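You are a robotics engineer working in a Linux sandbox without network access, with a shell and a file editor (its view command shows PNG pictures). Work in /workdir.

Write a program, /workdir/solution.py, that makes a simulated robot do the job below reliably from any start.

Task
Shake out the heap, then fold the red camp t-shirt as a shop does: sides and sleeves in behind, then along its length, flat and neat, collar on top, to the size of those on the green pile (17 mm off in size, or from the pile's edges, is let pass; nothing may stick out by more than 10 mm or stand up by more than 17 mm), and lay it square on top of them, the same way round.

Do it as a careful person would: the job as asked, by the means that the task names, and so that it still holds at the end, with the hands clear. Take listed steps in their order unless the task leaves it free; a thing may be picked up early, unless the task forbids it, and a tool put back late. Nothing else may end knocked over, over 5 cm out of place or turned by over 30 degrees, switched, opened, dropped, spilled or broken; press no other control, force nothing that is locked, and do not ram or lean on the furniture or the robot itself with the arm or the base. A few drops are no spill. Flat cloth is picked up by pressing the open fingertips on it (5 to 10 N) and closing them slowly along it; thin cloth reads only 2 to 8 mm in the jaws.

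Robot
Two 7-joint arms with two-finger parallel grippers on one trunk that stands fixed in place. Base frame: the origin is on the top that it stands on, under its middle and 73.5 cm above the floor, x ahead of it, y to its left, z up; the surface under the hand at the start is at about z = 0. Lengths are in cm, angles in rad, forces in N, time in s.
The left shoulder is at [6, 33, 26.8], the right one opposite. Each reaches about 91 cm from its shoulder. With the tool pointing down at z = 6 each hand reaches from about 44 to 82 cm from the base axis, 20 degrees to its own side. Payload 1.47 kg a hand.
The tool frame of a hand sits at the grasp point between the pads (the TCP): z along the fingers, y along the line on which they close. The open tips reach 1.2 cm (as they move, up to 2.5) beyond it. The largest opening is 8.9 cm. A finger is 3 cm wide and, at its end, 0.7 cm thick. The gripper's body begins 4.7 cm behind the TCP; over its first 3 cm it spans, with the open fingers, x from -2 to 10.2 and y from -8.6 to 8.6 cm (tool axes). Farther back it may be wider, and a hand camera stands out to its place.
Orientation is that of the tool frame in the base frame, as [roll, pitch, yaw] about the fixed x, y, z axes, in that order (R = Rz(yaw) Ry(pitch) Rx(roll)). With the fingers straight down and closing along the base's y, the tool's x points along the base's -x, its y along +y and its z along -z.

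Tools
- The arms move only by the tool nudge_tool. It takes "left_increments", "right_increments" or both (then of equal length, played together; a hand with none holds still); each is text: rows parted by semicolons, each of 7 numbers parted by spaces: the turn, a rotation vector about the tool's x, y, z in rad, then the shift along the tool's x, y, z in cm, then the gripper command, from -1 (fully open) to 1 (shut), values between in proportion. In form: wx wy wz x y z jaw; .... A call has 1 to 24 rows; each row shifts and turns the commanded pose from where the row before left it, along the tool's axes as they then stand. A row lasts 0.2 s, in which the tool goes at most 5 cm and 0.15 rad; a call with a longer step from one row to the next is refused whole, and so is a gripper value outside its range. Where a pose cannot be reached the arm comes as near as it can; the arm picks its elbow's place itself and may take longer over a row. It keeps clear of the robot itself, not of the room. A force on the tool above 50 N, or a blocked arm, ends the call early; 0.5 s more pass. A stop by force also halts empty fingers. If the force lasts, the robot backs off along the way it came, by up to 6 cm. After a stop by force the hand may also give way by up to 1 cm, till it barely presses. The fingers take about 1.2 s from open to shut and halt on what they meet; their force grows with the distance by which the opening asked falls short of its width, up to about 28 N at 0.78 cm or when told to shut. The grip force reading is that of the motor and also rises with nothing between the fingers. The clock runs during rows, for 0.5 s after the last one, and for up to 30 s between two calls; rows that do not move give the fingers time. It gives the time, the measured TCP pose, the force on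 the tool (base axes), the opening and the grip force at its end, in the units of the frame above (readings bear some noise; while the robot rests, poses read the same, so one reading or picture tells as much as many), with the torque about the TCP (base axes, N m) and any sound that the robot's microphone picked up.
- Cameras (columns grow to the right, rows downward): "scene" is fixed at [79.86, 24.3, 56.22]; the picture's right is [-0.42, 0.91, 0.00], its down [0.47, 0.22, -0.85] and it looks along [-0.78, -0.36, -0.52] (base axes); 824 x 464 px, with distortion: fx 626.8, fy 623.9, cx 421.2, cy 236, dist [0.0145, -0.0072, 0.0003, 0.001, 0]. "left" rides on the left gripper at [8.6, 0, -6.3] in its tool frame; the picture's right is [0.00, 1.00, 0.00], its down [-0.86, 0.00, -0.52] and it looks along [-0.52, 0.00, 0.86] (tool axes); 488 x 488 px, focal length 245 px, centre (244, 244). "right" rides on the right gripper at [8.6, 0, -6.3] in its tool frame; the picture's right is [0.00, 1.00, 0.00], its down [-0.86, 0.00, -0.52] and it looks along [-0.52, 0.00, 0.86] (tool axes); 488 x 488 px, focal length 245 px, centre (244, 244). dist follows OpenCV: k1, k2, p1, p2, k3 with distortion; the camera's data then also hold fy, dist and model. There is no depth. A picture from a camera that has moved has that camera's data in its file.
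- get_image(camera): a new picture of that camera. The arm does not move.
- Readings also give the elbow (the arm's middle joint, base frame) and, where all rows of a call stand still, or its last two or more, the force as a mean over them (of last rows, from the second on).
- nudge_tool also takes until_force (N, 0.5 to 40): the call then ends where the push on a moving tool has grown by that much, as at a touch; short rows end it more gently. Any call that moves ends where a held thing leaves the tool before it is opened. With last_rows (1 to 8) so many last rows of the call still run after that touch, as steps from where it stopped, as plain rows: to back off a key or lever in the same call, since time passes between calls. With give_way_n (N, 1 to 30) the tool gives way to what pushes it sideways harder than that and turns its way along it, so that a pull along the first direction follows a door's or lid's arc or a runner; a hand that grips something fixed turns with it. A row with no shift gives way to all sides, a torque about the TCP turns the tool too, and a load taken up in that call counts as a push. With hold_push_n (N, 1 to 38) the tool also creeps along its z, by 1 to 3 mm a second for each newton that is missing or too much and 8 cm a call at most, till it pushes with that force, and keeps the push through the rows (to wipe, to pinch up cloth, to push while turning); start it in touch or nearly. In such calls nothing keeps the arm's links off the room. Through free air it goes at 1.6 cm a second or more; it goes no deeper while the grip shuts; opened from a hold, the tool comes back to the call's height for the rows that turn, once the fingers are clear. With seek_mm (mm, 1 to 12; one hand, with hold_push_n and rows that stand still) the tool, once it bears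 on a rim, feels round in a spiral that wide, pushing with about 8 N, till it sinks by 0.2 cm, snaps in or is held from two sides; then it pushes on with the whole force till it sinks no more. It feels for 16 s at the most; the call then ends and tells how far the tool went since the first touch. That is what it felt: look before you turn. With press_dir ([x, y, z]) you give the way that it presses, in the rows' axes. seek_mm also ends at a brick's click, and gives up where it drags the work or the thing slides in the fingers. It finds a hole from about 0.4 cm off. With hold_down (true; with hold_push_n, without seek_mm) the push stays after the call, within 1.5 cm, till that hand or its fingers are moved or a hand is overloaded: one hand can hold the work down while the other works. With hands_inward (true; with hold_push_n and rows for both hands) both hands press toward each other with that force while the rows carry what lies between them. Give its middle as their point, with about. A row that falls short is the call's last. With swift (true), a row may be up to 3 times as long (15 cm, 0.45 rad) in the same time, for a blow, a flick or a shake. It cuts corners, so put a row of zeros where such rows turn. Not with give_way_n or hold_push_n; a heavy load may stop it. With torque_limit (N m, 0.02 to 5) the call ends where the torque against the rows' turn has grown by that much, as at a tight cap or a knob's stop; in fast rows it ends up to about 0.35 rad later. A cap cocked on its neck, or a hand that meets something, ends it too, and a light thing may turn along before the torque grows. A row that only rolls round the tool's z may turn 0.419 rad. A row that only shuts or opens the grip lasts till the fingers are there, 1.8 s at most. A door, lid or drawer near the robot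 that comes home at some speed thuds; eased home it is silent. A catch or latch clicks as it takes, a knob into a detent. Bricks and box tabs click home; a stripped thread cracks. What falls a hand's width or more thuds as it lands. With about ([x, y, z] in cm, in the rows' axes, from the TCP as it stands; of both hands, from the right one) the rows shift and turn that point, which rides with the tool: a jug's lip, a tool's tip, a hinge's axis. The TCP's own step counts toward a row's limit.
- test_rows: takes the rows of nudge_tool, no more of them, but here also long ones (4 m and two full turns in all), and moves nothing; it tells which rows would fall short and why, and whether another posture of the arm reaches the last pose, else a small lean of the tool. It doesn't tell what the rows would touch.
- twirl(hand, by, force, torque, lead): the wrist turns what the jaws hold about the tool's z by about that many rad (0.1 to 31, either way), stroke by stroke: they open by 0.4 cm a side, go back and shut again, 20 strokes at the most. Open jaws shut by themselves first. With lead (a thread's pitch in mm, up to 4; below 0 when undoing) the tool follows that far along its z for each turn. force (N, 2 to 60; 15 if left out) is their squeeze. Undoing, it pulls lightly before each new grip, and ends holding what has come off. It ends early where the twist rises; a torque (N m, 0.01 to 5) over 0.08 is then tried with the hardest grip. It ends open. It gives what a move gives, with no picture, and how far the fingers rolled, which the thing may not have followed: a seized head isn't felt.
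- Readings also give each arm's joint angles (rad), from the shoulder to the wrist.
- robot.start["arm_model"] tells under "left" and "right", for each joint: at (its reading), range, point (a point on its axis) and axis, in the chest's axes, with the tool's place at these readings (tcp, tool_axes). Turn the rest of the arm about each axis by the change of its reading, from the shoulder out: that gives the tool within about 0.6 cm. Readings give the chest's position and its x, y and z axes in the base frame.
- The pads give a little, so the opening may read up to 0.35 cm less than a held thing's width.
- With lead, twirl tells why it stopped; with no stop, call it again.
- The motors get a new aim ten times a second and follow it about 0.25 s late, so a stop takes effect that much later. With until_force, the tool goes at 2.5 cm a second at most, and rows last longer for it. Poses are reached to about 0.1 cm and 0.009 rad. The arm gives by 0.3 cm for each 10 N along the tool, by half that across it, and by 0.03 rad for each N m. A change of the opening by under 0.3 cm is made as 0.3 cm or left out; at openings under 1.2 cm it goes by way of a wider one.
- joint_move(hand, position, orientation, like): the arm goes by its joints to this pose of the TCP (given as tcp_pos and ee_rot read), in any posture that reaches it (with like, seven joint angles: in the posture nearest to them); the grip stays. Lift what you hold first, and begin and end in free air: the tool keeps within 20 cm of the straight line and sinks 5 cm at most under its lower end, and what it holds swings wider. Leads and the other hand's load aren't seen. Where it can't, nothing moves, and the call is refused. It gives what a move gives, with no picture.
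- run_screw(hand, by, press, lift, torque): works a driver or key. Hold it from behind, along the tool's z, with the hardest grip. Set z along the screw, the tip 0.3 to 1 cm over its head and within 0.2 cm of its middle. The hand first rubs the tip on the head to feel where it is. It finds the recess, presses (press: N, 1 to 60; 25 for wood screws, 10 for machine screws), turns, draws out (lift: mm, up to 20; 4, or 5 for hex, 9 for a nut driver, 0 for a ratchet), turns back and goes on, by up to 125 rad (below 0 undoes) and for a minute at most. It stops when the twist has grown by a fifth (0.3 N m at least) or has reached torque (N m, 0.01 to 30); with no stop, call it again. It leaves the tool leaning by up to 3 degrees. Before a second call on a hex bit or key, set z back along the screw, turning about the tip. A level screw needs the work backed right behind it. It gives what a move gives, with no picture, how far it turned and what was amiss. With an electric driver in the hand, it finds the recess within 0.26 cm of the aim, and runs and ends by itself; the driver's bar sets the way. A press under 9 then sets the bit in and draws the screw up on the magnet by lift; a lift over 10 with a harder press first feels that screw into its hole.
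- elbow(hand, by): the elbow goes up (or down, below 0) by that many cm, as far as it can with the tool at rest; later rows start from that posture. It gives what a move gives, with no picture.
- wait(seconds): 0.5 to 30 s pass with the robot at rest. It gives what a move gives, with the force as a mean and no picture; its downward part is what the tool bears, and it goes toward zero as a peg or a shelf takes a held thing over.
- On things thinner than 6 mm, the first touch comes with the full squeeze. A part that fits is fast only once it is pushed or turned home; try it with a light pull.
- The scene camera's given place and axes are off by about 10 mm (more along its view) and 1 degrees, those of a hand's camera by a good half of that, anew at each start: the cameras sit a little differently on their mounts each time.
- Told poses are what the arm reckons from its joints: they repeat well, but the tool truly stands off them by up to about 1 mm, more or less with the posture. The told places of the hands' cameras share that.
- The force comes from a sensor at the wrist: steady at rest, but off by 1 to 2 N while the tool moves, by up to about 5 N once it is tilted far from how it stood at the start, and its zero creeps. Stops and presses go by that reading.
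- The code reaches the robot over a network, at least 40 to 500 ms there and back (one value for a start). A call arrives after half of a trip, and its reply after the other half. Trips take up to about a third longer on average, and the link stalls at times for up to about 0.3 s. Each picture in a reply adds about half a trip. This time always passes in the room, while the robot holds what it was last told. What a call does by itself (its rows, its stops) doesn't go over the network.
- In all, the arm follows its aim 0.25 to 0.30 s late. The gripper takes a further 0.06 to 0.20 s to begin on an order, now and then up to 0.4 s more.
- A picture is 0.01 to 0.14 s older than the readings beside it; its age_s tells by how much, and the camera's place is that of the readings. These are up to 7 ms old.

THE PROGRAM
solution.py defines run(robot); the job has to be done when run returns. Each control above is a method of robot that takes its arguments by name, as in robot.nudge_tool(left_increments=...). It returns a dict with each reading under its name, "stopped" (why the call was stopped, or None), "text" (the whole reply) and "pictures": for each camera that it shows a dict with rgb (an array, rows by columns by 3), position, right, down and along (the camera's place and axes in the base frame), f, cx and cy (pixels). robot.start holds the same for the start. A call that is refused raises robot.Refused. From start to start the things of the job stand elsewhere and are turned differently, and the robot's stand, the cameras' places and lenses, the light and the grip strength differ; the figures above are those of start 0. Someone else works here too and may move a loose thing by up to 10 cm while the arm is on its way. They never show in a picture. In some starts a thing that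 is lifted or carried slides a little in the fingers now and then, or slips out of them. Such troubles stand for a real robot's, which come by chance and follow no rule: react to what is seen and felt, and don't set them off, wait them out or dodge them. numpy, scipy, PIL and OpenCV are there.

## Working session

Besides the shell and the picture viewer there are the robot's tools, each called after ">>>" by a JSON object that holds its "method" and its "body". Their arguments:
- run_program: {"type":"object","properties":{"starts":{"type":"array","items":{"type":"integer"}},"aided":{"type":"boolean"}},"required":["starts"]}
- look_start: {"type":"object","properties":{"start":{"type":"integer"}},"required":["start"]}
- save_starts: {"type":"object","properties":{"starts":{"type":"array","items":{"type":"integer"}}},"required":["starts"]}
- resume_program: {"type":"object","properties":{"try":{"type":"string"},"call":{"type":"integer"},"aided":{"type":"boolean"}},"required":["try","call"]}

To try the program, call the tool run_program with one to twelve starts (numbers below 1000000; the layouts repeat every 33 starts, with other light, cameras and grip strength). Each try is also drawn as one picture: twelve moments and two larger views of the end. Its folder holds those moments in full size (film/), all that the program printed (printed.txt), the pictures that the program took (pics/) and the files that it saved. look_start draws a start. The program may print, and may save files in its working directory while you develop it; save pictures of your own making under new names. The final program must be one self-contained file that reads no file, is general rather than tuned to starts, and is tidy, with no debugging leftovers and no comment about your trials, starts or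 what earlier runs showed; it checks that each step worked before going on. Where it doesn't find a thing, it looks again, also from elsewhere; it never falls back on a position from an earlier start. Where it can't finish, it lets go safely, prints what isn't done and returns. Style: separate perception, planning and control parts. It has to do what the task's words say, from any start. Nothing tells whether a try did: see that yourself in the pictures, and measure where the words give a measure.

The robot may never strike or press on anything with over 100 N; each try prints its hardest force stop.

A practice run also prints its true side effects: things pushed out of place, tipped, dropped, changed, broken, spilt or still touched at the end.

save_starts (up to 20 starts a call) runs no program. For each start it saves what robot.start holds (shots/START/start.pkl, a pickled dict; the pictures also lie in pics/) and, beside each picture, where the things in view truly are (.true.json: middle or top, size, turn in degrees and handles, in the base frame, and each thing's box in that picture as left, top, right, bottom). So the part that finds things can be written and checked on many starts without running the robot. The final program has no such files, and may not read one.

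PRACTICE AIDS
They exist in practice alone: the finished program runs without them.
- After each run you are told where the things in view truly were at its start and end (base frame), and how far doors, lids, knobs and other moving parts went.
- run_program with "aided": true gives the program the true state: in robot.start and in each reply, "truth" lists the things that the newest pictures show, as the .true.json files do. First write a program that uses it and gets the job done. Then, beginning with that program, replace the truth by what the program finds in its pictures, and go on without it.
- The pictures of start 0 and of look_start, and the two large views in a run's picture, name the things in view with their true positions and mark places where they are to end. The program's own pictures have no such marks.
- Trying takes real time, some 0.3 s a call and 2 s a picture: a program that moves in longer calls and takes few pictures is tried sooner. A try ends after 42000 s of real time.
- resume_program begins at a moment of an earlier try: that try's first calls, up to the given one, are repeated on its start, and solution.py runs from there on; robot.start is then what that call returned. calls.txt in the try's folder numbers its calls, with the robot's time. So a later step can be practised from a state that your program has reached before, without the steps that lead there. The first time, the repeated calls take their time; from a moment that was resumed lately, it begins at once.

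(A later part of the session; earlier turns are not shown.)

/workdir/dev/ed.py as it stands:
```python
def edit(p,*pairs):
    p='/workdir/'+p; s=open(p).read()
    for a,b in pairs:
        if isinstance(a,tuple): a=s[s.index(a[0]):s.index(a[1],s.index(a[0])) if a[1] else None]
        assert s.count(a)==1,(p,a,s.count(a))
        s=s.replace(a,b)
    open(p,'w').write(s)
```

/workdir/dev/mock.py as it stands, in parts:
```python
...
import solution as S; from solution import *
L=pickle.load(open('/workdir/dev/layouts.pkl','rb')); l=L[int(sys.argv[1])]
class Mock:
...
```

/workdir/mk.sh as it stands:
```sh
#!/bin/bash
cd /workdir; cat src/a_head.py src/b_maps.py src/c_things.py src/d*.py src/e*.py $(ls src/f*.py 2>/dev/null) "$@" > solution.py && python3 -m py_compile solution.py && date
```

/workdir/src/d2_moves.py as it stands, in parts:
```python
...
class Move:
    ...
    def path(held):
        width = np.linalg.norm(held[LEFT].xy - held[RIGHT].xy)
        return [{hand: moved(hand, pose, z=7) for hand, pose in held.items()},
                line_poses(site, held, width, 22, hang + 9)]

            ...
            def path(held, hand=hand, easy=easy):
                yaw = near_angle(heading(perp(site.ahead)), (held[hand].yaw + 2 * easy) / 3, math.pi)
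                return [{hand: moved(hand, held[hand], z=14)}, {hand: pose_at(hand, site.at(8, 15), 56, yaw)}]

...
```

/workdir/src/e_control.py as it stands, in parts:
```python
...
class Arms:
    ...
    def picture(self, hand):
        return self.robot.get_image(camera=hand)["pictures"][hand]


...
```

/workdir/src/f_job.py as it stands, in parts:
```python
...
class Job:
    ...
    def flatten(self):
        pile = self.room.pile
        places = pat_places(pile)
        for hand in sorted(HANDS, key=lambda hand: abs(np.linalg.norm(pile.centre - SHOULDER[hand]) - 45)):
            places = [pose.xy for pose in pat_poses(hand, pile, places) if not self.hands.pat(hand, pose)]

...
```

```bash
cd /workdir; cat dev/spy.py dev/wrap.py dev/cap.py; cat dev/fin.py; cat dev/ev.sh dev/lg.sh
```

```text
import pickle as _pk, time as _tm, sys as _sys
class Spy:
    "development wrapper: logs calls and truth to files"
    def __init__(s,robot):
        s.r=robot; s.start=robot.start; s.Refused=robot.Refused; s.n=0; s.t0=_tm.time(); s.f=open("log.txt","w"); s.rec=[]; s.truth=None; s.pile=None; s.notes={}
        s.take(robot.start); s.rec.append(dict(n=0,kind="start",truth=robot.start.get("truth"),notes=s.notes))
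    def take(s,rep):
        for t in rep.get("truth") or []:
            if "red" in t["name"]: s.truth=t
            if "green" in t["name"] and t["centre"][2]>3: s.pile=t
    def log(s,*a): s.f.write(" ".join(map(str,a))+"\n"); s.f.flush()
    def tag(s):
        f=_sys._getframe(2); names=[]
        while f and f.f_code.co_name!="run":
            if f.f_code.co_name not in("move","picture","<listcomp>","<dictcomp>","<genexpr>"): names.append(f.f_code.co_name)
            f=f.f_back
        return "/".join(names[:2][::-1])
    def __getattr__(s,name):
        fn=getattr(s.r,name)
        def call(**kw):
            try: rep=fn(**kw)
            except s.Refused as e:
                s.log(f"[-] REFUSED {name} {s.tag()}",kw.get("hand"),[round(x) for x in kw.get("position",[])],str(e)[:100]); raise
            s.n+=1; s.take(rep); tag=s.tag()
            if name=="get_image":
                s.log(f"[{s.n}] look {kw['camera']} {tag}",s.truth and [s.truth[k] for k in("own_corners","neck","lies_open","top_z")])
                s.rec.append(dict(n=s.n,kind="look",tag=tag,cam=kw["camera"],truth=rep.get("truth")))
                _pk.dump(s.rec,open("rec.pkl","wb"))
            elif name=="test_rows":
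                s.log(f"[{s.n}] test {tag}",*[k[0]+" "+v[v.find("("):][:110] for k,v in rep.items() if "fall short" in k])
            elif "t" in rep:
                s.log(f"[{s.n}] {tag} t={rep['t']} real={_tm.time()-s.t0:.0f}",*[f"| {h[0]} {[round(x,1) for x in rep[h+'_tcp_pos']]} F{rep[h+'_wrist_force']} g{rep[h+'_finger_gap']} e{rep[h+'_elbow'][2]:.0f} j{rep[h+'_joint angles'][2]:.1f},{rep[h+'_joint angles'][6]:.1f}".replace(", ",",") for h in ("left","right")],
                      "STOP "+str(rep["stopped"])[:150] if rep["stopped"] else "",*[l[:220] for l in rep["text"].split("\n") if "short" in l or "sound" in l or "slid" in l])
            return rep
        return call
_run, _Job = run, Job
class Cap(Exception): pass
class Job(_Job):
    def real(s): return _tm.time()-s.hands.robot.t0
    def survey(s):
        super().survey(); r=s.hands.robot
        r.notes.update(mounts=s.mounts,table=np.packbits(s.table))
    def note(s):
        s.hands.robot.notes.update(pile=vars(s.room.pile),airing=vars(s.airing),folding=s.folding and vars(s.folding))
    def lay_flat(s):
        s.note(); super().lay_flat()
    def open_out(s):
        s.note()
        if s.real()>NEW_CAP: raise Cap
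        super().open_out()
    def shirt(s,*a,**k):
        if s.real()>CAP: raise Cap
        return super().shirt(*a,**k)
    def demand(s,what,error,limit):
        print(f"{what}: {error:.1f} cm off")
        if STRICT: return super().demand(what,error,limit)
    def flat_shirt(s,*a):
        c,share=super().flat_shirt(*a)
        if s.spread and _sys._getframe(1).f_code.co_name=="smooth_out": print(f"laid out: {share:.2f} sleeves {sleeve_cover(c,s.spread,s.table):.2f}, length {np.linalg.norm(s.spread.axes[1]):.3f}")
        return c,share
    def release(s,ways,steps):
        if _sys._getframe(1).f_code.co_name in("fold_parts","fold_length","stack"): s.peek(list(ways))
        super().release(ways,steps)
    def peek(s,hands):
        for h in hands: s.hands.picture(h)
    def scan(s,xy,height,turn,base):
        for k in (0,-1,1):
            hand=LEFT if xy[1]>14 else RIGHT
            s.hands.travel({hand:view_pose(hand,xy+k*base*perp(direction(turn)),height,SIDE[hand]*math.pi+turn)}); s.hands.picture(hand)
    def stack(s,depth):
        super().stack(depth); s.note()
    def inspect(s):
        super().inspect(); P=s.room.pile
        if SCAN: s.scan(P.centre,38,heading(P.ahead),9)
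        print("DONE",round(s.hands.time()))
        if s.real()<NEW_CAP: raise Setback("once more")
def run(robot):
    global print
    robot=Spy(robot); print=lambda *a: robot.log("##",*a)
    try: _run(robot)
    except Cap: print("CAP")
    except Exception:
        import traceback; print("CRASH",traceback.format_exc())
    finally: _pk.dump(robot.rec,open("rec.pkl","wb"))
NEW_CAP,CAP,STRICT,SCAN=8000,13800,True,False
from sh import *
"the finished shirt against the true pile: edges (left,right,fold,collar; + is beyond the pile)"
import re
rows=[]
for a in sys.argv[1:]:
  for d in sorted(glob.glob('/workdir/runs/'+a+'*')):
    try: rec=pickle.load(open(d+'/rec.pkl','rb')); N=rec[0]['notes']; M=N['mounts']; ahead=N['pile']['ahead']
    except Exception: continue
    table=np.unpackbits(N['table']).reshape(MAP_SHAPE).astype(bool)
    lines=open(d+'/log.txt').read().split('\n'); want=[]; n=None
    for l in lines:
        m=re.match(r'\[(\d+)\] look',l)
        if m: n=int(m.group(1))
        if l.startswith('## the place'): want.append(n)
    G=None
    for f,r,t in looks(d):
        for g in r['truth'] or []:
            if 'green' in g['name'] and g['centre'][2]>3: G=g
        if r['n'] not in want: continue
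        v=View(r['cam'],load(f),M[r['cam']]); c=find_cloth(v,6.9,'red',grow(table,6))
        P=Box(np.array(G['centre'][:2]),-direction(rad(G['yaw']+90)),18.9,22.9); b=c.folded_box(P.ahead)
        Q=P.local(GRID[c.mask]); lo,hi=np.percentile(Q,[0.3,99.7],axis=0)
        e=[hi[0]-9.45,-lo[0]-9.45,hi[1]-11.45,-lo[1]-11.45]; off=P.local(b.centre); tc=P.local(np.array(t['centre'][:2])) if t else [9,9]
        rows.append([b.width,b.length,*off,*e])
        print(d[-12:].replace('start',''),r['n'],f"{b.width:.1f}x{b.length:.1f} off {off.round(1)} turn {math.degrees(near_angle(heading(b.ahead)-heading(P.ahead),0,2*math.pi)):.1f} edges {np.round(e,1)} jut {c.jut(b):.1f} z {t and t['top_z']} true mid {np.round(tc,1)}",t and t.get('size'))
print(np.median(rows,0).round(2),np.std(rows,0).round(2))
#!/bin/bash
# ev.sh RUN : events of every try with call number and robot time
for d in /workdir/runs/$1*; do s=${d##*start}; echo "== $s (L$((s%33)))"; awk '/^\[[0-9]/{n=substr($1,2)+0; if(match($0,/t=[0-9]+/)) t=substr($0,RSTART+2,RLENGTH-2)} /^##/{m=substr($0,4); sub(/ cm off/,"",m); sub(/; the commanded.*/,"",m); if(m~/^Starting again/){sub(/Starting again: /,"",m); printf "!! #%d t%d %s\n",n,t,substr(m,1,110)} else printf "%s; ",substr(m,1,120)} END{print ""}' $d/log.txt; done
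#!/bin/bash
# lg.sh RUN FROM TO : compact log
awk -v a=$2 -v b=$3 '/^\[[0-9]/{n=substr($1,2)+0} n>=a&&n<=b' /workdir/runs/${1/_/_start}/log.txt | sed -E 's/ real=[0-9]+//; s/it found no way.*//; s/\(1 is at the shoulder\)//g; s/the commanded pose.*//; s/\| l \[2[67]\.[0-9],4[67]\.[0-9],30\.[0-9]\][^|]*//; s/\| r \[2[67]\.[0-9],-4[67]\.[0-9],30\.[0-9]\][^|S]*//' | cut -c1-${W:-260}
```

```bash
cd /workdir; cat src/b_maps.py src/c_things.py
```

```text
# ---------------------------------------------------------------- perception: maps

CELL = 0.2
ORIGIN = np.array([-6.0, -76.0])
MAP_SHAPE = (450, 760)
GRID = ORIGIN + CELL * np.moveaxis(np.indices(MAP_SHAPE), 0, -1)
CLEAR_ROWS = 282  # below this row a hand camera sees its own fingers
RED, GREEN, PALE = 0.5, -0.18, 0.33  # limits of View.tint and View.pallor


def to_cell(xy):
    """Column and row of a place on the map."""
    return ((np.asarray(xy) - ORIGIN) / CELL)[..., ::-1]


def to_place(cell):
    return np.asarray(cell, float)[..., ::-1] * CELL + ORIGIN


def sample(image, xy, outside=0.0):
    cell = to_cell(xy)
    return ndimage.map_coordinates(image, [cell[..., 1], cell[..., 0]], output=float, order=1, cval=outside)


def blur(image, cm):
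    return cv2.GaussianBlur(image.astype(np.float32), (0, 0), cm / CELL)


def disc(cm):
    size = 2 * round(cm / CELL) + 1
    return cv2.getStructuringElement(cv2.MORPH_ELLIPSE, (size, size))


def grow(mask, cm):
    return cv2.dilate(mask.astype(np.uint8), disc(cm)) > 0


def shrink(mask, cm):
    return cv2.erode(mask.astype(np.uint8), disc(cm)) > 0


def largest_patch(mask):
    count, labels, stats, _ = cv2.connectedComponentsWithStats(mask.astype(np.uint8))
    return labels == 1 + np.argmax(stats[1:, cv2.CC_STAT_AREA]) if count > 1 else mask


def hull(mask):
    filled = np.zeros(mask.shape, np.uint8)
    if mask.any():
        cv2.fillConvexPoly(filled, cv2.convexHull(cv2.findNonZero(mask.astype(np.uint8))), 1)
    return filled > 0


def area(mask):
    return float(np.count_nonzero(mask)) * CELL ** 2


def clearance(mask):
    """Distance to the mask's outline: positive inside, negative outside."""
    inside = cv2.distanceTransform(mask.astype(np.uint8), cv2.DIST_L2, 5)
    outside = cv2.distanceTransform((~mask).astype(np.uint8), cv2.DIST_L2, 5)
    return np.clip(CELL * np.where(mask, inside - 0.5, 0.5 - outside), -100, 100)


def distance_map(xy):
    return np.linalg.norm(GRID - xy, axis=-1)


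def outline(mask):
    contours, _ = cv2.findContours(mask.astype(np.uint8), cv2.RETR_EXTERNAL, cv2.CHAIN_APPROX_NONE)
    return to_place(max(contours, key=len)[:, 0])


class View:
    """A hand camera's picture; mount is the camera's turn and shift from its told place."""

    def __init__(self, hand, picture, mount):
        self.hand, self.picture, self.rgb = hand, picture, np.asarray(picture["rgb"])
        told = np.array([picture["right"], picture["down"], picture["along"]], float).T
        self.axes = told @ Rotation.from_rotvec(mount[:3]).as_matrix()
        self.eye = np.array(picture["position"], float) + told @ mount[3:]
        self.centre = np.array([picture["cx"], picture["cy"]]) - 0.5
        self.focal = picture["f"]

    def pixel(self, xy, z):
        local = (xy - self.eye[:2]) @ self.axes[:2] + (z - self.eye[2]) * self.axes[2]
        return self.centre + self.focal * local[..., :2] / np.maximum(local[..., 2:], 1e-3)

    def place(self, pixel, z):
        ray = (pixel - self.centre) / self.focal @ self.axes[:, :2].T + self.axes[:, 2]
        return self.eye[:2] + ray[..., :2] * (z - self.eye[2]) / ray[..., 2:]

    def from_above(self, image, z):
        """The image as a map of the plane at height z, and where that plane is in sight."""
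        pixel = self.pixel(GRID, z).astype(np.float32)
        seen = (pixel > 1).all(-1) & (pixel < [image.shape[1] - 2, CLEAR_ROWS]).all(-1)
        pixel = np.clip(pixel, -5, 5000)
        return cv2.remap(image, pixel, None, cv2.INTER_LINEAR, borderMode=cv2.BORDER_REPLICATE), seen

    def log_colour(self):
        return np.log(cv2.GaussianBlur(self.rgb.astype(np.float32), (0, 0), 0.6) + 6)

    def tint(self):
        """Positive on red and negative on green; wood, greys and shadows lie near zero."""
        colour = self.log_colour()
        tint = colour[..., 0] + colour[..., 2] - 2 * colour[..., 1]
        return tint - np.median(tint[:CLEAR_ROWS])

    def pallor(self):
        """Positive on white print, near or below zero on wood and on red cloth."""
        colour = self.log_colour()
        pallor = colour[..., 2] - colour[..., 0]
        return pallor - np.median(pallor[:CLEAR_ROWS])

    def grain(self):
        """The fine texture of the table's plane with even contrast, and where it is seen."""
        grey, seen = self.from_above(self.log_colour()[..., :2].mean(-1), 0.0)
        tint, _ = self.from_above(self.tint(), 0.0)
        fine = blur(grey, 0.2) - blur(grey, 1.0)
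        cloth = grow(shrink((tint > RED) | (tint < GREEN), 1.0), 2.0)
        return fine / np.sqrt(blur(fine ** 2, 2.0) + 2e-5), seen & ~cloth


def grain_matches(first, second, reach):
    """Places at which two grain maps show the same wood: both places and a weight matrix."""
    (a, seen_a), (b, seen_b) = first, second
    half, search = 20, round(reach / CELL)
    room = half + search
    usable = ndimage.minimum_filter(seen_a & seen_b, 2 * half + 1)
    usable[:room] = usable[-room:] = usable[:, :room] = usable[:, -room:] = False
    for row, col in np.argwhere(usable[::half, ::half]) * half:
        score = cv2.matchTemplate(b[row - room:row + room + 1, col - room:col + room + 1],
                                  a[row - half:row + half + 1, col - half:col + half + 1], cv2.TM_CCOEFF_NORMED)
        i, j = np.unravel_index(np.argmax(score), score.shape)
        if score[i, j] < 0.7 or not (0 < i < 2 * search and 0 < j < 2 * search):
            continue
        s = score[i - 1:i + 2, j - 1:j + 2]
        mixed = (s[0, 2] + s[2, 0] - s[0, 0] - s[2, 2]) / 4
        sharpness = np.array([[2 * s[1, 1] - s[0, 1] - s[2, 1], mixed], [mixed, 2 * s[1, 1] - s[1, 0] - s[1, 2]]])
        values, vectors = np.linalg.eigh(sharpness)
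        if values[0] > 1e-3:
            peak = np.linalg.solve(sharpness, [(s[2, 1] - s[0, 1]) / 2, (s[1, 2] - s[1, 0]) / 2])
            place = GRID[row, col]
            yield place, place + CELL * (np.array([i, j]) - search + np.clip(peak, -1, 1)), \
                vectors * np.sqrt(np.minimum(values / 0.1, 1)) @ vectors.T


def calibrate(pictures):
    """The mounts of both hand cameras that make the table's grain agree in all (hand, picture)."""
    spread = np.tile([0.012] * 3 + [0.6] * 3, 2)
    guess = np.zeros(12)

    def mounts_of(x):
        return dict(zip(HANDS, (x * spread).reshape(2, 6)))

    def views_of(x):
        return [View(hand, picture, mounts_of(x)[hand]) for hand, picture in pictures]

    for reach in (3.0, 1.0):
        views = views_of(guess)
        grains = [view.grain() for view in views]
        links = []
        for i in range(len(views)):
            for j in range(i):
                found = list(grain_matches(grains[i], grains[j], reach))
                if found:
                    a, b, weight = (np.array(column) for column in zip(*found))
                    links.append((i, j, views[i].pixel(a, 0.0), views[j].pixel(b, 0.0), weight))

        def misfit(x):
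            now = views_of(x)
            gaps = [np.einsum("nij,nj->ni", weight, now[i].place(a, 0.0) - now[j].place(b, 0.0)).ravel()
                    for i, j, a, b, weight in links]
            return np.concatenate(gaps + [0.1 * x])

        for tolerance in (0.1 * reach, 0.04):
            guess = least_squares(misfit, guess, loss="cauchy", f_scale=tolerance).x
    return mounts_of(guess)


def find_table(views):
    """Mask of the table top: the rectangle within which views from different places agree."""
    grains = [view.grain() for view in views]
    total, count = np.zeros(MAP_SHAPE), np.zeros(MAP_SHAPE)
    for i, (a, seen_a) in enumerate(grains):
        for b, seen_b in grains[:i]:
            both = seen_a & seen_b
            total += both * blur(a * b, 1.0) / np.sqrt(blur(a * a, 1.0) * blur(b * b, 1.0) + 1e-3)
            count += both
    agreement = total / np.maximum(count, 1)
    vote = np.where(count > 0, np.clip(agreement - 0.42, -0.3, 0.3), -0.01)
    for view in views:
        tint, seen = view.from_above(view.tint(), 3.0)
        for cloth in (tint > RED, tint < GREEN):
            vote[grow(largest_patch(shrink(cloth & seen, 1.0)), 4.0) & (vote < 0)] = 0.0
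    mean = sum(grain * seen for grain, seen in grains) / np.maximum(sum(seen for _, seen in grains), 1)
    slope_x, slope_y = np.gradient(mean)
    turn = np.angle((((slope_x + 1j * slope_y) ** 2)[agreement > 0.6]).sum()) / 2
    axes = np.array([direction(turn), perp(direction(turn))])
    steps = np.arange(-100, 100, 0.5)
    votes = sample(vote, np.stack(np.meshgrid(steps, steps, indexing="ij"), -1) @ axes)
    spans = [slice(0, len(steps)), slice(0, len(steps))]
    spans[1] = best_span(np.maximum(votes, -0.02).sum(0))
    for _ in range(3):
        spans[0] = best_span(votes[:, spans[1]].sum(1))
        spans[1] = best_span(votes[spans[0]].sum(0))
    along = GRID @ axes.T
    low, high = np.array([[steps[s.start], steps[s.stop - 1]] for s in spans]).T
    return ((along > low + 0.7) & (along < high - 0.7)).all(-1)


def best_span(values):
    """The slice of values with the greatest sum."""
    sums = np.concatenate([[0], np.cumsum(values)])
    stop = int(np.argmax(sums - np.minimum.accumulate(sums)))
    return slice(int(np.argmin(sums[:stop + 1])), max(stop, 1))


# ---------------------------------------------------------------- perception: pile and shirt

PILE_TOP = 5.1
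ARM_BASES = (distance_map(SHOULDER[LEFT]) < 7.2) | (distance_map(SHOULDER[RIGHT]) < 7.2)  # as white as the print

# The outline of the flat shirt: across from its middle, and along from the hem.
HALF_WIDTH, LENGTH = 15.6, 42.0
SLEEVE_TIP = np.array([24.8, 32.0])
OUTLINE = dense(mirrored([[HALF_WIDTH, 0.0], [HALF_WIDTH, 26.0], [19.2, 24.4], SLEEVE_TIP, [13.4, 38.1],
                          [5.3, 41.1], [4.5, LENGTH], [1.8, 41.1]]))


@dataclass
class Frame:
    """A place on the map with a direction; across counts to the left of ahead."""
    centre: np.ndarray
    ahead: np.ndarray

    def outward(self, hand):
        return SIDE[hand] * perp(self.ahead)

    def at(self, across, along):
        return self.centre + across * perp(self.ahead) + along * self.ahead

    def local(self, xy):
        return (xy - self.centre) @ np.array([perp(self.ahead), self.ahead]).T


@dataclass
class Box(Frame):
    width: float
    length: float

    def mask(self):
        return (np.abs(self.local(GRID)) < np.array([self.width, self.length]) / 2).all(-1)

    def corners(self):
        return np.array([self.at(a * self.width / 2, b * self.length / 2) for a, b in product((1, -1), repeat=2)])

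    def end(self, which):
        """The middle of the end that lies ahead (1) or behind (-1)."""
        return self.at(0, which * self.length / 2)

    def size_error(self, model):
        return max(abs(self.width - model.width), abs(self.length - model.length))


@dataclass
class Cloth:
    """A shirt on the map: all of it, its white print, and whether the picture holds all of it."""
    mask: np.ndarray
    printed: np.ndarray
    whole: bool

    def middle(self):
        return GRID[self.mask].mean(0)

    def shows_front(self):
        return area(self.printed) > 9.0

    def lies_face_down(self, hem):
        """Whether the print shows only on a collar flap that has fallen over the back, and not on the chest."""
        return area(self.printed) > 1.5 > area(self.printed & (hem.local(GRID)[..., 1] < 24.5))

    def edge(self, point, outward, band=1.2):
        """The outermost place of the cloth on the line through a point."""
        offsets = GRID[self.mask] - point
        offsets = offsets[np.abs(offsets @ perp(outward)) < band]
        if not len(offsets):
            raise Setback("the shirt is not where it should be")
        return point + outward * (np.percentile(offsets @ outward, 99) + 0.2)

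    def corner(self, merit):
        """The outline's point that is best in merit and sharpness, and the way into the cloth."""
        points, kernel = outline(self.mask), disc(3.5).astype(np.float32)
        bluntness = sample(cv2.filter2D(self.mask.astype(np.float32), -1, kernel / kernel.sum()), points)
        tip = points[np.argmax(merit(points) - 20 * bluntness)]
        return tip, unit(GRID[self.mask & (distance_map(tip) < 4)].mean(0) - tip)

    def box(self, ahead, play):
        """The tightest box round the cloth that points within play of the given way."""
        points = GRID[self.mask][::3]

        def box_for(turn, trim):
            axes = np.array([perp(direction(turn)), direction(turn)])
            low, high = np.percentile(points @ axes.T, [trim, 100 - trim], axis=0)
            return Box((low + high) / 2 @ axes, axes[1], *(high - low) * 100 / (100 - 2 * trim))

        turns = heading(ahead) + np.arange(-play, play + 1e-6, rad(0.5))
        sizes = [box.width * box.length for box in (box_for(turn, 2.0) for turn in turns)]
        return box_for(turns[np.argmin(ndimage.gaussian_filter1d(sizes, 3))], 0.4)

    def straight_edges(self, box):
        """A folded shirt's right side, left side and fold in its box, each as places (along it, outward)."""
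        across, along = box.local(outline(self.mask)).T
        sides, end = np.abs(along) < box.length / 2 - 3, np.abs(across) < box.width / 2 - 2.5
        edges = [(sides & (across < 0), -along, -across), (sides & (across > 0), along, across),
                 (end & (along > 0), -across, along)]
        if any(part.sum() < 10 for part, _, _ in edges):
            raise Setback("the folded shirt has no straight edges")
        return [(run[part], out[part]) for part, run, out in edges]

    def folded_box(self, ahead):
        """The box of a folded shirt whose collar points roughly against the given way."""
        box = self.box(ahead, rad(30))
        skew = np.mean([np.polyfit(run, out, 1)[0] for run, out in self.straight_edges(box)])
        return self.box(direction(heading(box.ahead) + skew), 0.0)

    def toward_print(self):
        return GRID[self.printed].mean(0) - self.middle()

    def jut(self, box):
        """How far anything sticks out beyond a folded shirt's straight edges."""
        return max(np.percentile(out, 99) - np.median(out) for _, out in self.straight_edges(box))


def emblems(pale, dyed):
    """The broad pale patches that the dyed cloth surrounds for the most part."""
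    patches = grow(shrink(pale, 0.6), 1.0)
    count, labels = cv2.connectedComponents(patches.astype(np.uint8))
    rims = np.where(ndimage.binary_fill_holes(pale & patches) | patches, 0, ndimage.maximum_filter(labels, 7))
    shares = np.bincount(rims.ravel(), dyed.ravel(), count) / np.maximum(np.bincount(rims.ravel(), minlength=count), 1)
    return patches & (shares > 0.5)[labels]


def find_cloth(view, z, colour, within):
    """The largest patch of red or green cloth, taken to lie at height z; None where there is none."""
    tint, seen = view.from_above(view.tint(), z)
    pallor, _ = view.from_above(view.pallor(), z)
    dyed = (tint > RED if colour == "red" else tint < GREEN) & seen & within
    dyed &= largest_patch(grow(shrink(dyed, 0.4), 1.0))
    pale = (pallor > PALE) & seen & ~dyed & hull(dyed) & ~ARM_BASES
    mask = ndimage.binary_fill_holes(dyed | (grow(pale, 0.4) & grow(emblems(pale, dyed), 4.0) & hull(dyed)))
    mask = largest_patch(shrink(grow(mask, 0.4), 0.4))
    if area(mask) < 60:
        return None
    return Cloth(mask, pale & shrink(mask, 0.6), not (grow(mask, 0.6) & ~seen).any())


def find_hem(cloth, outward):
    """The hem's middle and the way into the body, where the cloth ends in a hem on the given side."""
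    a, b = (cloth.corner(lambda points: points @ (outward + side * perp(outward)))[0] for side in (1, -1))
    inward, width = perp(unit(b - a)), np.linalg.norm(b - a)
    hem = Frame((a + b) / 2, -np.sign(inward @ outward) * inward)
    across, along = hem.local(outline(cloth.mask)).T
    rim = along[(np.abs(across) < width / 2 - 4) & (along < 12)]
    cuts = [across[np.abs(along - depth) < 0.3] for depth in (4, 11, 18)]
    if not (24 < width < 35 and len(rim) and all(len(cut) for cut in cuts)):
        return None
    tube = all(26 < np.ptp(cut) < 34 and abs(cut.max() + cut.min()) < 10 for cut in cuts)
    return hem if tube and np.ptp(rim) < 2.0 else None


@dataclass
class Spread:
    """The spread shirt: the middle of its hem, and the steps for 1 cm across and along it."""
    hem: np.ndarray
    axes: np.ndarray

    def at(self, across, along):
        return self.hem + np.array([across, along]) @ self.axes

    def frame(self):
        return Frame(self.hem, unit(self.axes[1]))


def fit_spread(cloth, hem, table):
    """Lays the flat shirt's outline on the cloth; also gives the share of the body's outline that fits."""
    depth = clearance(cloth.mask)

    def spread_of(x):
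        along = direction(x[2])
        return Spread(x[:2], np.array([(1 + x[3]) * perp(along) + x[5] * along, (1 + x[4]) * along]))

    def misfit(x):
        spread = spread_of(x)
        return np.concatenate([sample(depth, spread.hem + points @ spread.axes, -20.0), 12 * x[3:]])

    guess = np.array([*hem.centre, heading(hem.ahead), 0, 0, 0])
    points = OUTLINE[sample(table, hem.centre + OUTLINE @ spread_of(guess).axes) > 0.5]
    for tolerance in (2.0, 0.7, 0.3):
        guess = least_squares(misfit, guess, loss="cauchy", f_scale=tolerance, x_scale=[1, 1] + [0.05] * 4).x
    body = (points[:, 1] < 22) | (np.abs(points[:, 0]) < 9)
    return spread_of(guess), float(np.mean(np.abs(misfit(guess)[:-3][body]) < 1.0))


def sleeve_tip(cloth, spread, side):
    frame = spread.frame()
    way = frame.outward(side) + 0.3 * frame.ahead
    return cloth.corner(lambda points: 1.5 * points @ way - 50 * (frame.local(points)[:, 1] < 22))[0]


def sleeve_cover(cloth, spread, table):
    """How much of its place on the table the less spread sleeve covers, between 0 and 1."""
    corners = np.array([[HALF_WIDTH, 26.5], [19.0, 25.2], SLEEVE_TIP - [0.6, 0.2], [HALF_WIDTH, 36.2]])
    inside = np.vstack([dense(corners.mean(0) + (corners - corners.mean(0)) * share, 0.5) for share in (1.0, 0.8, 0.6)])
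    return min(sample(cloth.mask | ~table, spread.hem + inside * [side, 1] @ spread.axes).mean() for side in (1, -1))


def find_strip(cloth, ahead):
    """The box of the shirt with its sides folded in, on the line through the middles of its two ends."""
    box = cloth.box(ahead, rad(20))
    hem, shoulders = (sum(cloth.edge(box.at(0, along), box.outward(hand), 2.5) for hand in HANDS) / 2
                      for along in (4 - box.length / 2, box.length / 2 - 8))
    axis = unit(shoulders - hem)
    box = cloth.box(axis, 0.0)
    return replace(box, centre=hem + axis * ((box.centre - hem) @ axis))


def half_widths(cloth, frame, side):
    """How far a folded side lies from the shirt's middle, from the hem to the shoulder."""
    return np.array([abs(frame.local(cloth.edge(frame.at(0, along), frame.outward(side)))[0]) for along in range(2, 35, 2)])
```

```bash
cd /workdir; python3 - <<'EOF'
import sys; sys.path.insert(0,'/workdir/dev')
from ed import edit
edit('dev/wrap.py',("    def inspect(s):\n","""    def flatten(s):
        pat,r,zs=s.hands.pat,s.hands.robot,[]
        top=lambda: zs.append(r.truth and r.truth["top_z"])
        def logged(hand,pose):
            ok=pat(hand,pose)
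            if ok: s.hands.picture(hand); top()
            return ok
        top(); s.hands.pat=logged
        try: super().flatten()
        finally: s.hands.pat=pat; print("tops",*zs)
    def inspect(s):
"""))
EOF
./mk.sh dev/spy.py dev/wrap.py dev/cap.py; mkdir -p /tmp/m; cd /tmp/m && for l in 8 31 4 25 14 18 12 30 15; do echo L$l; python3 /workdir/dev/mock.py $l; grep '##' log.txt | cut -c1-150 | tail -8 | tr '\n' ' '; echo; done; df -h /workdir | tail -1
```

```text
L8
## the size: 1.0 cm off ## tops None None None None None None None None None None None None None None None None None None None None None ## an edge: 0.1 cm off ## the size: 0.9 cm off ## the place: 0.9 cm off ## DONE 838 ## Starting again: once more ## Not done, the shirt is not folded and stacked: no attempt came to its end. 
L31
## the size: 0.9 cm off ## tops None None None None None None None None None None None None None None None None None None None None None ## an edge: 0.1 cm off ## the size: 1.1 cm off ## the place: 1.0 cm off ## DONE 883 ## Starting again: once more ## Not done, the shirt is not folded and stacked: no attempt came to its end. 
L4
## the size: 0.8 cm off ## tops None None None None None None None None None None None None None None None None None None None None None ## an edge: 0.1 cm off ## the size: 1.1 cm off ## the place: 1.0 cm off ## DONE 903 ## Starting again: once more ## Not done, the shirt is not folded and stacked: no attempt came to its end. 
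L25
## the size: 0.8 cm off ## tops None None None None None None None None None None None None None None None None None None None None None ## an edge: 0.1 cm off ## the size: 0.7 cm off ## the place: 0.8 cm off ## DONE 900 ## Starting again: once more ## Not done, the shirt is not folded and stacked: no attempt came to its end. 
L14
## the size: 0.8 cm off ## tops None None None None None None None None None None None None None None None None None None None None None ## an edge: 0.1 cm off ## the size: 1.1 cm off ## the place: 1.0 cm off ## DONE 854 ## Starting again: once more ## Not done, the shirt is not folded and stacked: no attempt came to its end. 
L18
## the size: 0.7 cm off ## tops None None None None None None None None None None None None None None None None None None None None None ## an edge: 0.1 cm off ## the size: 1.1 cm off ## the place: 1.1 cm off ## DONE 913 ## Starting again: once more ## Not done, the shirt is not folded and stacked: no attempt came to its end. 
L12
## the size: 0.5 cm off ## tops None None None None None None None None None None None None None None None None None None None None None ## an edge: 0.1 cm off ## the size: 0.9 cm off ## the place: 1.0 cm off ## DONE 885 ## Starting again: once more ## Not done, the shirt is not folded and stacked: no attempt came to its end. 
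L30
## the size: 0.7 cm off ## tops None None None None None None None None None None None None None None None None None None None None None ## an edge: 0.1 cm off ## the size: 1.1 cm off ## the place: 1.0 cm off ## DONE 895 ## Starting again: once more ## Not done, the shirt is not folded and stacked: no attempt came to its end. 
L15
## the size: 0.6 cm off ## tops None None None None None None None None None None None None None None None None None None None None None ## an edge: 0.1 cm off ## the size: 1.1 cm off ## the place: 1.0 cm off ## DONE 842 ## Starting again: once more ## Not done, the shirt is not folded and stacked: no attempt came to its end. 
/dev/vda        252G  2.5G   79G   4% /
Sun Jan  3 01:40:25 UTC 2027
```

```bash
cd /workdir; cp -r src old/src_052
```

```text
(no output)
```

>>> {"method": "run_program", "body": {"starts": [235,268,243,276,262,295,256,249,240,247,253,261], "aided": true}}

```text
start 235: the program ran to its end; ended at 722 s after 309 calls; force stops 0; side effects: none; picture: runs/052_start235/film.png
truly, at the start (base frame, cm): red camp t-shirt middle [22.4, -2.3, 2.9], its own corners (two of the hem, then the upper outer ends) [[22.7, 3.5, 0.1], [25.0, -2.4, 0.1], [28.9, -8.3, 0.2], [16.6, 2.5, 0.1]], the middle of its top edge [24.4, -7.9, 1.7], 21% lying open; folded green t-shirt middle [53.6, 28.0, 4.0], turned 67.0 degrees; folded green t-shirt middle [53.6, 27.6, 1.9], turned 64.0 degrees; shirt board middle [53.7, 27.6, 0.5], turned 66.0 degrees
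truly, at the end (base frame, cm): red camp t-shirt middle [36.3, -2.6, 0.3], its own corners (two of the hem, then the upper outer ends) [[29.0, 23.8, 1.5], [10.1, 0.0, 1.4], [32.8, -25.7, 2.5], [59.8, 6.4, 0.9]], the middle of its top edge [50.1, -12.9, -3.5], 92% lying open; folded green t-shirt middle [53.6, 28.0, 4.0], turned 67.0 degrees; folded green t-shirt middle [53.6, 27.6, 1.9], turned 64.0 degrees; shirt board middle [53.7, 27.6, 0.5], turned 66.0 degrees

start 268: the program ran to its end; ended at 1088 s after 575 calls; force stops 0; side effects: none; picture: runs/052_start268/film.png
truly, at the start (base frame, cm): red camp t-shirt middle [22.4, -2.4, 2.9], its own corners (two of the hem, then the upper outer ends) [[22.7, 3.5, 0.1], [25.0, -2.5, 0.1], [28.9, -8.3, 0.2], [16.6, 2.5, 0.1]], the middle of its top edge [24.4, -7.9, 1.7], 21% lying open; folded green t-shirt middle [53.6, 28.0, 4.0], turned 67.0 degrees; folded green t-shirt middle [53.6, 27.6, 1.9], turned 64.0 degrees; shirt board middle [53.8, 27.6, 0.5], turned 66.0 degrees
truly, at the end (base frame, cm): red camp t-shirt middle [55.2, 27.9, 6.1], its own corners (two of the hem, then the upper outer ends) [[49.4, 27.6, 6.1], [49.8, 32.9, 5.7], [53.8, 31.0, 6.0], [52.7, 34.3, 6.4]], the middle of its top edge [43.9, 34.2, 5.2], 30% lying open; folded green t-shirt middle [53.7, 28.0, 4.0], turned 67.0 degrees; folded green t-shirt middle [53.6, 27.5, 1.9], turned 64.0 degrees; shirt board middle [53.8, 27.6, 0.5], turned 66.0 degrees

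start 243: the program ran to its end; ended at 573 s after 344 calls; force stops 0; side effects: none; picture: runs/052_start243/film.png
truly, at the start (base frame, cm): red camp t-shirt middle [30.2, -16.5, 2.9], its own corners (two of the hem, then the upper outer ends) [[25.1, -13.6, 0.1], [31.4, -14.2, 0.1], [38.4, -13.4, 0.2], [23.2, -19.4, 0.1]], the middle of its top edge [36.0, -17.3, 1.7], 21% lying open; folded green t-shirt middle [31.6, 12.1, 4.0], turned 112.0 degrees; folded green t-shirt middle [31.9, 11.8, 1.9], turned 110.0 degrees; shirt board middle [32.0, 11.9, 0.5], turned 111.0 degrees
truly, at the end (base frame, cm): red camp t-shirt middle [32.7, 12.8, 6.2], its own corners (two of the hem, then the upper outer ends) [[26.5, 8.9, 6.0], [24.2, 11.8, 6.0], [31.0, 14.2, 6.2], [38.4, 5.9, 6.6]], the middle of its top edge [21.3, 8.5, 5.2], 28% lying open; folded green t-shirt middle [31.7, 12.2, 4.0], turned 112.0 degrees

start 276: the program ran to its end; ended at 634 s after 387 calls; force stops 0; side effects: none; picture: runs/052_start276/film.png
truly, at the start (base frame, cm): red camp t-shirt middle [30.2, -16.5, 2.9], its own corners (two of the hem, then the upper outer ends) [[25.1, -13.6, 0.1], [31.4, -14.2, 0.1], [38.4, -13.4, 0.2], [23.2, -19.4, 0.1]], the middle of its top edge [36.0, -17.3, 1.7], 21% lying open; folded green t-shirt middle [31.6, 12.1, 4.0], turned 112.0 degrees; folded green t-shirt middle [31.9, 11.8, 1.9], turned 110.0 degrees; shirt board middle [32.0, 11.9, 0.5], turned 111.0 degrees
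truly, at the end (base frame, cm): red camp t-shirt middle [32.7, 13.4, 6.1], its own corners (two of the hem, then the upper outer ends) [[27.2, 8.6, 5.9], [26.8, 13.4, 5.7], [32.3, 7.9, 6.0], [29.7, 15.0, 6.8]], the middle of its top edge [20.2, 9.7, 5.2], 30% lying open; folded green t-shirt middle [31.7, 12.2, 4.0], turned 112.0 degrees

start 262: the program ran to its end; ended at 622 s after 304 calls; force stops 0; side effects: none; picture: runs/052_start262/film.png
truly, at the start (base frame, cm): red camp t-shirt middle [18.6, -10.9, 2.9], its own corners (two of the hem, then the upper outer ends) [[17.2, -5.2, 0.1], [21.2, -10.2, 0.1], [26.6, -14.6, 0.2], [11.7, -7.9, 0.1]], the middle of its top edge [22.2, -15.6, 1.7], 20% lying open; folded green t-shirt middle [57.3, 9.7, 4.0], turned 67.0 degrees; folded green t-shirt middle [57.3, 9.3, 1.9], turned 65.0 degrees; shirt board middle [57.4, 9.3, 0.5], turned 66.0 degrees
truly, at the end (base frame, cm): red camp t-shirt middle [32.7, -17.1, 0.5], its own corners (two of the hem, then the upper outer ends) [[28.0, 9.8, 1.3], [6.3, -12.3, 1.3], [31.5, -38.3, 2.0], [47.7, -8.5, 0.1]], the middle of its top edge [46.7, -30.2, -0.9], 89% lying open

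start 295: the program ran to its end; ended at 847 s after 522 calls; force stops 0; side effects: none; picture: runs/052_start295/film.png
truly, at the start (base frame, cm): red camp t-shirt middle [18.6, -10.9, 2.9], its own corners (two of the hem, then the upper outer ends) [[17.2, -5.2, 0.1], [21.2, -10.2, 0.1], [26.6, -14.6, 0.2], [11.7, -7.9, 0.1]], the middle of its top edge [22.2, -15.6, 1.7], 20% lying open; folded green t-shirt middle [57.3, 9.7, 4.0], turned 67.0 degrees; folded green t-shirt middle [57.3, 9.3, 1.9], turned 65.0 degrees; shirt board middle [57.4, 9.3, 0.5], turned 66.0 degrees
truly, at the end (base frame, cm): red camp t-shirt middle [30.6, -21.0, 0.4], its own corners (two of the hem, then the upper outer ends) [[3.7, -21.5, 1.5], [22.6, 3.1, 1.4], [53.3, -6.9, 0.1], [22.7, -37.0, 0.1]], the middle of its top edge [45.8, -31.4, -1.0], 91% lying open

start 256: the program ran to its end; ended at 570 s after 350 calls; force stops 0; side effects: none; picture: runs/052_start256/film.png
truly, at the start (base frame, cm): red camp t-shirt middle [27.2, -12.3, 2.9], its own corners (two of the hem, then the upper outer ends) [[23.3, -8.0, 0.1], [29.1, -10.6, 0.1], [36.0, -12.0, 0.2], [19.7, -12.9, 0.1]], the middle of its top edge [32.5, -14.9, 1.7], 20% lying open; folded green t-shirt middle [28.3, 20.3, 4.0], turned 77.0 degrees; folded green t-shirt middle [28.5, 20.2, 1.9], turned 74.0 degrees; shirt board middle [28.5, 20.0, 0.5], turned 76.0 degrees
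truly, at the end (base frame, cm): red camp t-shirt middle [29.6, 20.1, 6.1], its own corners (two of the hem, then the upper outer ends) [[22.6, 18.6, 5.5], [23.4, 24.5, 5.7], [29.7, 18.5, 5.5], [26.3, 24.1, 6.8]], the middle of its top edge [17.8, 23.0, 5.2], 30% lying open; folded green t-shirt middle [28.4, 20.4, 4.0], turned 77.0 degrees; folded green t-shirt middle [28.5, 20.2, 1.9], turned 74.0 degrees; shirt board middle [28.5, 20.0, 0.5], turned 76.0 degrees

start 249: the program ran to its end; ended at 986 s after 569 calls; force stops 0; side effects: none; picture: runs/052_start249/film.png
truly, at the start (base frame, cm): red camp t-shirt middle [22.6, -14.3, 2.9], its own corners (two of the hem, then the upper outer ends) [[19.0, -9.7, 0.1], [24.6, -12.7, 0.1], [31.4, -14.6, 0.2], [15.0, -14.4, 0.1]], the middle of its top edge [27.7, -17.3, 1.7], 21% lying open; folded green t-shirt middle [29.4, 25.9, 4.0], turned 105.0 degrees; folded green t-shirt middle [29.5, 25.0, 1.9], turned 102.0 degrees; shirt board middle [29.8, 25.7, 0.5], turned 104.0 degrees
truly, at the end (base frame, cm): red camp t-shirt middle [31.5, -18.9, 1.6], its own corners (two of the hem, then the upper outer ends) [[24.3, -15.0, 1.0], [25.8, -12.9, 0.5], [31.9, -12.0, 0.8], [29.3, -26.3, 1.4]], the middle of its top edge [23.6, -12.8, 1.9], 26% lying open; folded green t-shirt middle [29.4, 25.9, 4.0], turned 105.0 degrees; folded green t-shirt middle [29.5, 25.0, 1.9], turned 102.0 degrees; shirt board middle [29.8, 25.7, 0.5], turned 104.0 degrees

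start 240: the program ran to its end; ended at 687 s after 376 calls; force stops 0; side effects: none; picture: runs/052_start240/film.png
truly, at the start (base frame, cm): red camp t-shirt middle [44.3, -8.7, 2.9], its own corners (two of the hem, then the upper outer ends) [[39.0, -6.2, 0.1], [45.4, -6.3, 0.1], [52.3, -5.0, 0.2], [37.6, -12.1, 0.1]], the middle of its top edge [50.2, -9.0, 1.7], 20% lying open; folded green t-shirt middle [44.1, 29.9, 4.0], turned 106.0 degrees; folded green t-shirt middle [44.3, 29.1, 1.9], turned 103.0 degrees; shirt board middle [44.5, 29.7, 0.5], turned 105.0 degrees
truly, at the end (base frame, cm): red camp t-shirt middle [45.4, 30.6, 6.2], its own corners (two of the hem, then the upper outer ends) [[39.5, 28.3, 6.0], [38.8, 32.6, 5.4], [39.9, 29.6, 5.7], [45.4, 28.3, 6.0]], the middle of its top edge [33.3, 26.3, 5.2], 30% lying open; folded green t-shirt middle [44.2, 29.9, 4.0], turned 106.0 degrees; folded green t-shirt middle [44.3, 29.1, 1.9], turned 103.0 degrees; shirt board middle [44.5, 29.7, 0.5], turned 105.0 degrees

start 247: the program ran to its end; ended at 822 s after 336 calls; force stops 0; side effects: none; picture: runs/052_start247/film.png
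truly, at the start (base frame, cm): red camp t-shirt middle [46.2, -7.9, 2.9], its own corners (two of the hem, then the upper outer ends) [[41.6, -4.2, 0.1], [47.8, -5.8, 0.1], [54.8, -6.0, 0.2], [38.9, -9.7, 0.1]], the middle of its top edge [51.9, -9.5, 1.7], 20% lying open; folded green t-shirt middle [50.3, 27.1, 4.0], turned 103.0 degrees; folded green t-shirt middle [50.3, 26.2, 1.9], turned 100.0 degrees; shirt board middle [50.6, 26.9, 0.5], turned 101.0 degrees
truly, at the end (base frame, cm): red camp t-shirt middle [45.2, -7.4, 0.6], its own corners (two of the hem, then the upper outer ends) [[23.9, -13.8, 1.0], [24.3, 4.6, 0.9], [55.4, 12.5, 0.1], [54.6, -5.3, 1.1]], the middle of its top edge [64.0, -7.9, 0.2], 69% lying open; folded green t-shirt middle [50.3, 27.1, 4.0], turned 103.0 degrees; folded green t-shirt middle [50.3, 26.2, 1.9], turned 100.0 degrees; shirt board middle [50.6, 26.9, 0.5], turned 101.0 degrees

start 253: the program ran to its end; ended at 616 s after 339 calls; force stops 0; side effects: none; picture: runs/052_start253/film.png
truly, at the start (base frame, cm): red camp t-shirt middle [41.0, -10.4, 2.9], its own corners (two of the hem, then the upper outer ends) [[36.3, -7.0, 0.1], [42.6, -8.3, 0.1], [49.6, -8.2, 0.2], [33.8, -12.6, 0.1]], the middle of its top edge [46.8, -11.8, 1.7], 20% lying open
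truly, at the end (base frame, cm): red camp t-shirt middle [50.8, 31.0, 6.1], its own corners (two of the hem, then the upper outer ends) [[42.3, 30.3, 5.9], [46.0, 38.0, 5.8], [50.6, 35.4, 5.6], [47.5, 27.4, 5.9]], the middle of its top edge [39.1, 34.5, 5.2], 29% lying open; folded green t-shirt middle [49.9, 31.6, 4.0], turned 69.0 degrees; shirt board middle [50.0, 31.2, 0.5], turned 67.0 degrees

start 261: the program ran to its end; ended at 556 s after 346 calls; force stops 0; side effects: none; picture: runs/052_start261/film.png
truly, at the start (base frame, cm): red camp t-shirt middle [28.7, -1.7, 2.9], its own corners (two of the hem, then the upper outer ends) [[24.5, 2.5, 0.1], [30.5, 0.2, 0.1], [37.4, -0.7, 0.2], [21.2, -2.7, 0.1]], the middle of its top edge [34.1, -3.9, 1.7], 20% lying open; folded green t-shirt middle [32.7, 28.4, 4.0], turned 72.0 degrees; folded green t-shirt middle [32.9, 27.9, 1.9], turned 69.0 degrees; shirt board middle [32.9, 28.1, 0.5], turned 71.0 degrees
truly, at the end (base frame, cm): red camp t-shirt middle [33.6, 28.7, 6.1], its own corners (two of the hem, then the upper outer ends) [[26.7, 28.5, 5.4], [28.4, 35.7, 5.6], [32.8, 36.0, 6.2], [29.4, 25.0, 6.0]], the middle of its top edge [21.6, 32.6, 5.2], 31% lying open; folded green t-shirt middle [32.9, 27.9, 1.9], turned 69.0 degrees; shirt board middle [32.9, 28.1, 0.5], turned 71.0 degrees
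```

```bash
cd /workdir; dev/ev.sh 052; cd dev; python3 fin.py 052
```

```text
== 235 (L4)
!! #193 t445 the shirt lies on its back
!! #308 t717 the shirt lies on its back
CAP; 
== 240 (L9)
laid out: 1.00 sleeves 0.28, length 1.042; laid out: 0.98 sleeves 0.86, length 1.002; the first side: 0.8; the width: 0.0; an edge: 0.3; the size: 0.7; tops 9.3 9.3 9.3 9.3 9.3 9.3 9.3 9.3 9.3 8.9 8.5 8.5 8.2 8.2 8.1 8.1 8.1 8.1 8.1 8.1 8.1; an edge: 0.2; the size: 0.5; the place: 0.6; DONE 683; The red shirt lies folded on the green pile.; 
== 243 (L12)
laid out: 0.99 sleeves 0.72, length 1.044; laid out: 0.99 sleeves 0.98, length 1.026; the first side: 1.3; the width: 0.5; an edge: 0.8; the size: 1.0; tops 9.0 9.0 9.0 9.0 9.0 9.0 9.0 8.7 8.7 8.5 8.5 8.6 8.2 8.1 8.1 8.1 8.1 8.1 8.0 8.0 8.0; an edge: 1.0; !! #342 t569 an edge is 1.0
CAP; 
== 247 (L16)
!! #82 t198 the shirt lies on its back
!! #146 t356 the shirt lies on its back
laid out: 1.00 sleeves 0.32, length 1.033; laid out: 0.98 sleeves 0.81, length 0.982; the first side: 1.6; !! #335 t818 the first side is 1.6
CAP; 
== 249 (L18)
laid out: 1.00 sleeves 0.50, length 1.031; laid out: 1.00 sleeves 0.62, length 1.017; !! #159 t356 a finger has met something hard
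laid out: 1.00 sleeves 0.47, length 1.028; laid out: 0.99 sleeves 0.93, length 1.003; !! #257 t579 a finger has met something hard
laid out: 1.00 sleeves 0.83, length 1.035; laid out: 1.00 sleeves 1.00, length 1.025; the first side: 1.3; the width: 0.6; an edge: 0.4; the size: 2.5; !! #468 t982 the size is 2.5
CAP; 
== 253 (L22)
laid out: 0.96 sleeves 0.24, length 1.042; laid out: 1.00 sleeves 0.47, length 1.016; laid out: 1.00 sleeves 0.53, length 1.000; the first side: 0.5; the width: 0.0; an edge: 0.3; the size: 0.9; tops 8.4 8.4 8.4 8.3 8.3 8.3 8.4 8.3 8.3 8.0 7.7 7.7 7.7 7.8 7.7 7.7 7.8 7.7 7.7 7.7 7.7; an edge: 0.5; the size: 0.5; the place: 0.8; DONE 613; The red shirt lies folded on the green pile.; 
== 256 (L25)
laid out: 1.00 sleeves 0.55, length 1.051; laid out: 1.00 sleeves 0.65, length 1.014; the first side: 0.3; the width: 0.8; an edge: 0.4; the size: 0.6; tops 9.2 8.9 8.9 8.8 8.7 8.7 8.8 8.8 8.8 8.5 8.1 8.1 7.9 7.8 7.8 7.9 7.8 7.8 7.8 7.8 7.8; an edge: 0.3; the size: 0.1; the place: 0.3; DONE 567; The red shirt lies folded on the green pile.; 
== 261 (L30)
laid out: 1.00 sleeves 0.50, length 1.048; laid out: 1.00 sleeves 0.59, length 1.035; the first side: 0.4; the width: 0.5; an edge: 0.4; the size: 1.0; tops 8.8 8.7 8.7 8.3 8.3 8.3 8.3 8.2 8.2 8.3 8.2 8.2 8.2 8.2 8.2 8.3 8.3 8.1 8.2 8.2 8.2; an edge: 0.3; the size: 0.0; the place: 1.1; DONE 553; The red shirt lies folded on the green pile.; 
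== 262 (L31)
!! #211 t469 the shirt does not come open
!! #276 t618 the shirt lies on its back
CAP; 
== 268 (L4)
!! #83 t175 the shirt lies on its back
!! #200 t435 the shirt lies on its back
laid out: 0.98 sleeves 0.71, length 1.025; laid out: 0.98 sleeves 0.95, length 1.010; the first side: 0.4; the width: 0.9; an edge: 0.4; the size: 0.8; tops 9.1 9.1 9.1 9.1 9.1 9.1 9.1 9.1 9.1 8.8 8.5 8.4 7.9 8.0 8.0 8.0 8.0 8.0 8.0 8.0 8.0; an edge: 0.4; the size: 0.6; the place: 1.1; DONE 1086; The red shirt lies folded on the green pile.; 
== 276 (L12)
!! #43 t91 the arms do not reach
laid out: 0.99 sleeves 0.52, length 1.039; laid out: 0.96 sleeves 0.65, length 1.023; the first side: 1.1; the width: 0.9; an edge: 0.7; the size: 0.6; tops 8.9 8.9 8.8 8.9 8.9 8.9 8.9 8.6 8.6 8.6 8.7 8.8 7.8 7.7 7.6 7.7 7.7 7.7 7.7 7.7 7.7; an edge: 0.3; the size: 0.1; the place: 1.1; DONE 630; The red shirt lies folded on the green pile.; 
== 295 (L31)
!! #81 t173 the shirt lies on its back
laid out: 1.00 sleeves 0.46, length 1.039; laid out: 1.00 sleeves 0.59, length 1.011; the first side: 1.5; !! #214 t454 the first side is 1.5
laid out: 0.99 sleeves 0.42, length 1.030; laid out: 0.97 sleeves 0.47, length 0.980; laid out: 1.00 sleeves 0.50, length 0.965; !! #386 t838 the arms do not reach
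CAP; 
052_240 374 18.5x23.2 off [0.2 0.1] turn -1.1 edges [ 0.  -0.4  0.2  0. ] jut 0.2 z 8.1 true mid [0.3 1.3] None
052_253 338 18.5x22.2 off [-0.   0.1] turn 0.8 edges [-0.3 -0.2 -0.4 -0.4] jut 0.5 z 7.7 true mid [-0.2  1.1] None
052_256 349 18.8x22.6 off [-0.3  0.1] turn 0.3 edges [-0.4  0.2 -0.1 -0.3] jut 0.3 z 7.8 true mid [-0.   1.2] None
052_261 345 18.7x22.7 off [ 0.4 -0.3] turn -4.0 edges [ 0.5 -0.1 -0.4  0.2] jut 0.3 z 8.2 true mid [0.5 0.7] None
052_268 568 18.1x23.1 off [0.1 0.2] turn -2.7 edges [-0.3 -0.4  0.2 -0.1] jut 0.4 z 8.0 true mid [0.5 1.4] None
052_276 376 18.6x22.7 off [0.5 0.1] turn -1.5 edges [ 0.3 -0.6 -0.1 -0.2] jut 0.3 z 7.7 true mid [0.7 1.4] None
[18.59 22.69  0.18  0.11 -0.12 -0.32 -0.12 -0.16] [0.23 0.35 0.27 0.14 0.35 0.23 0.23 0.21]
```

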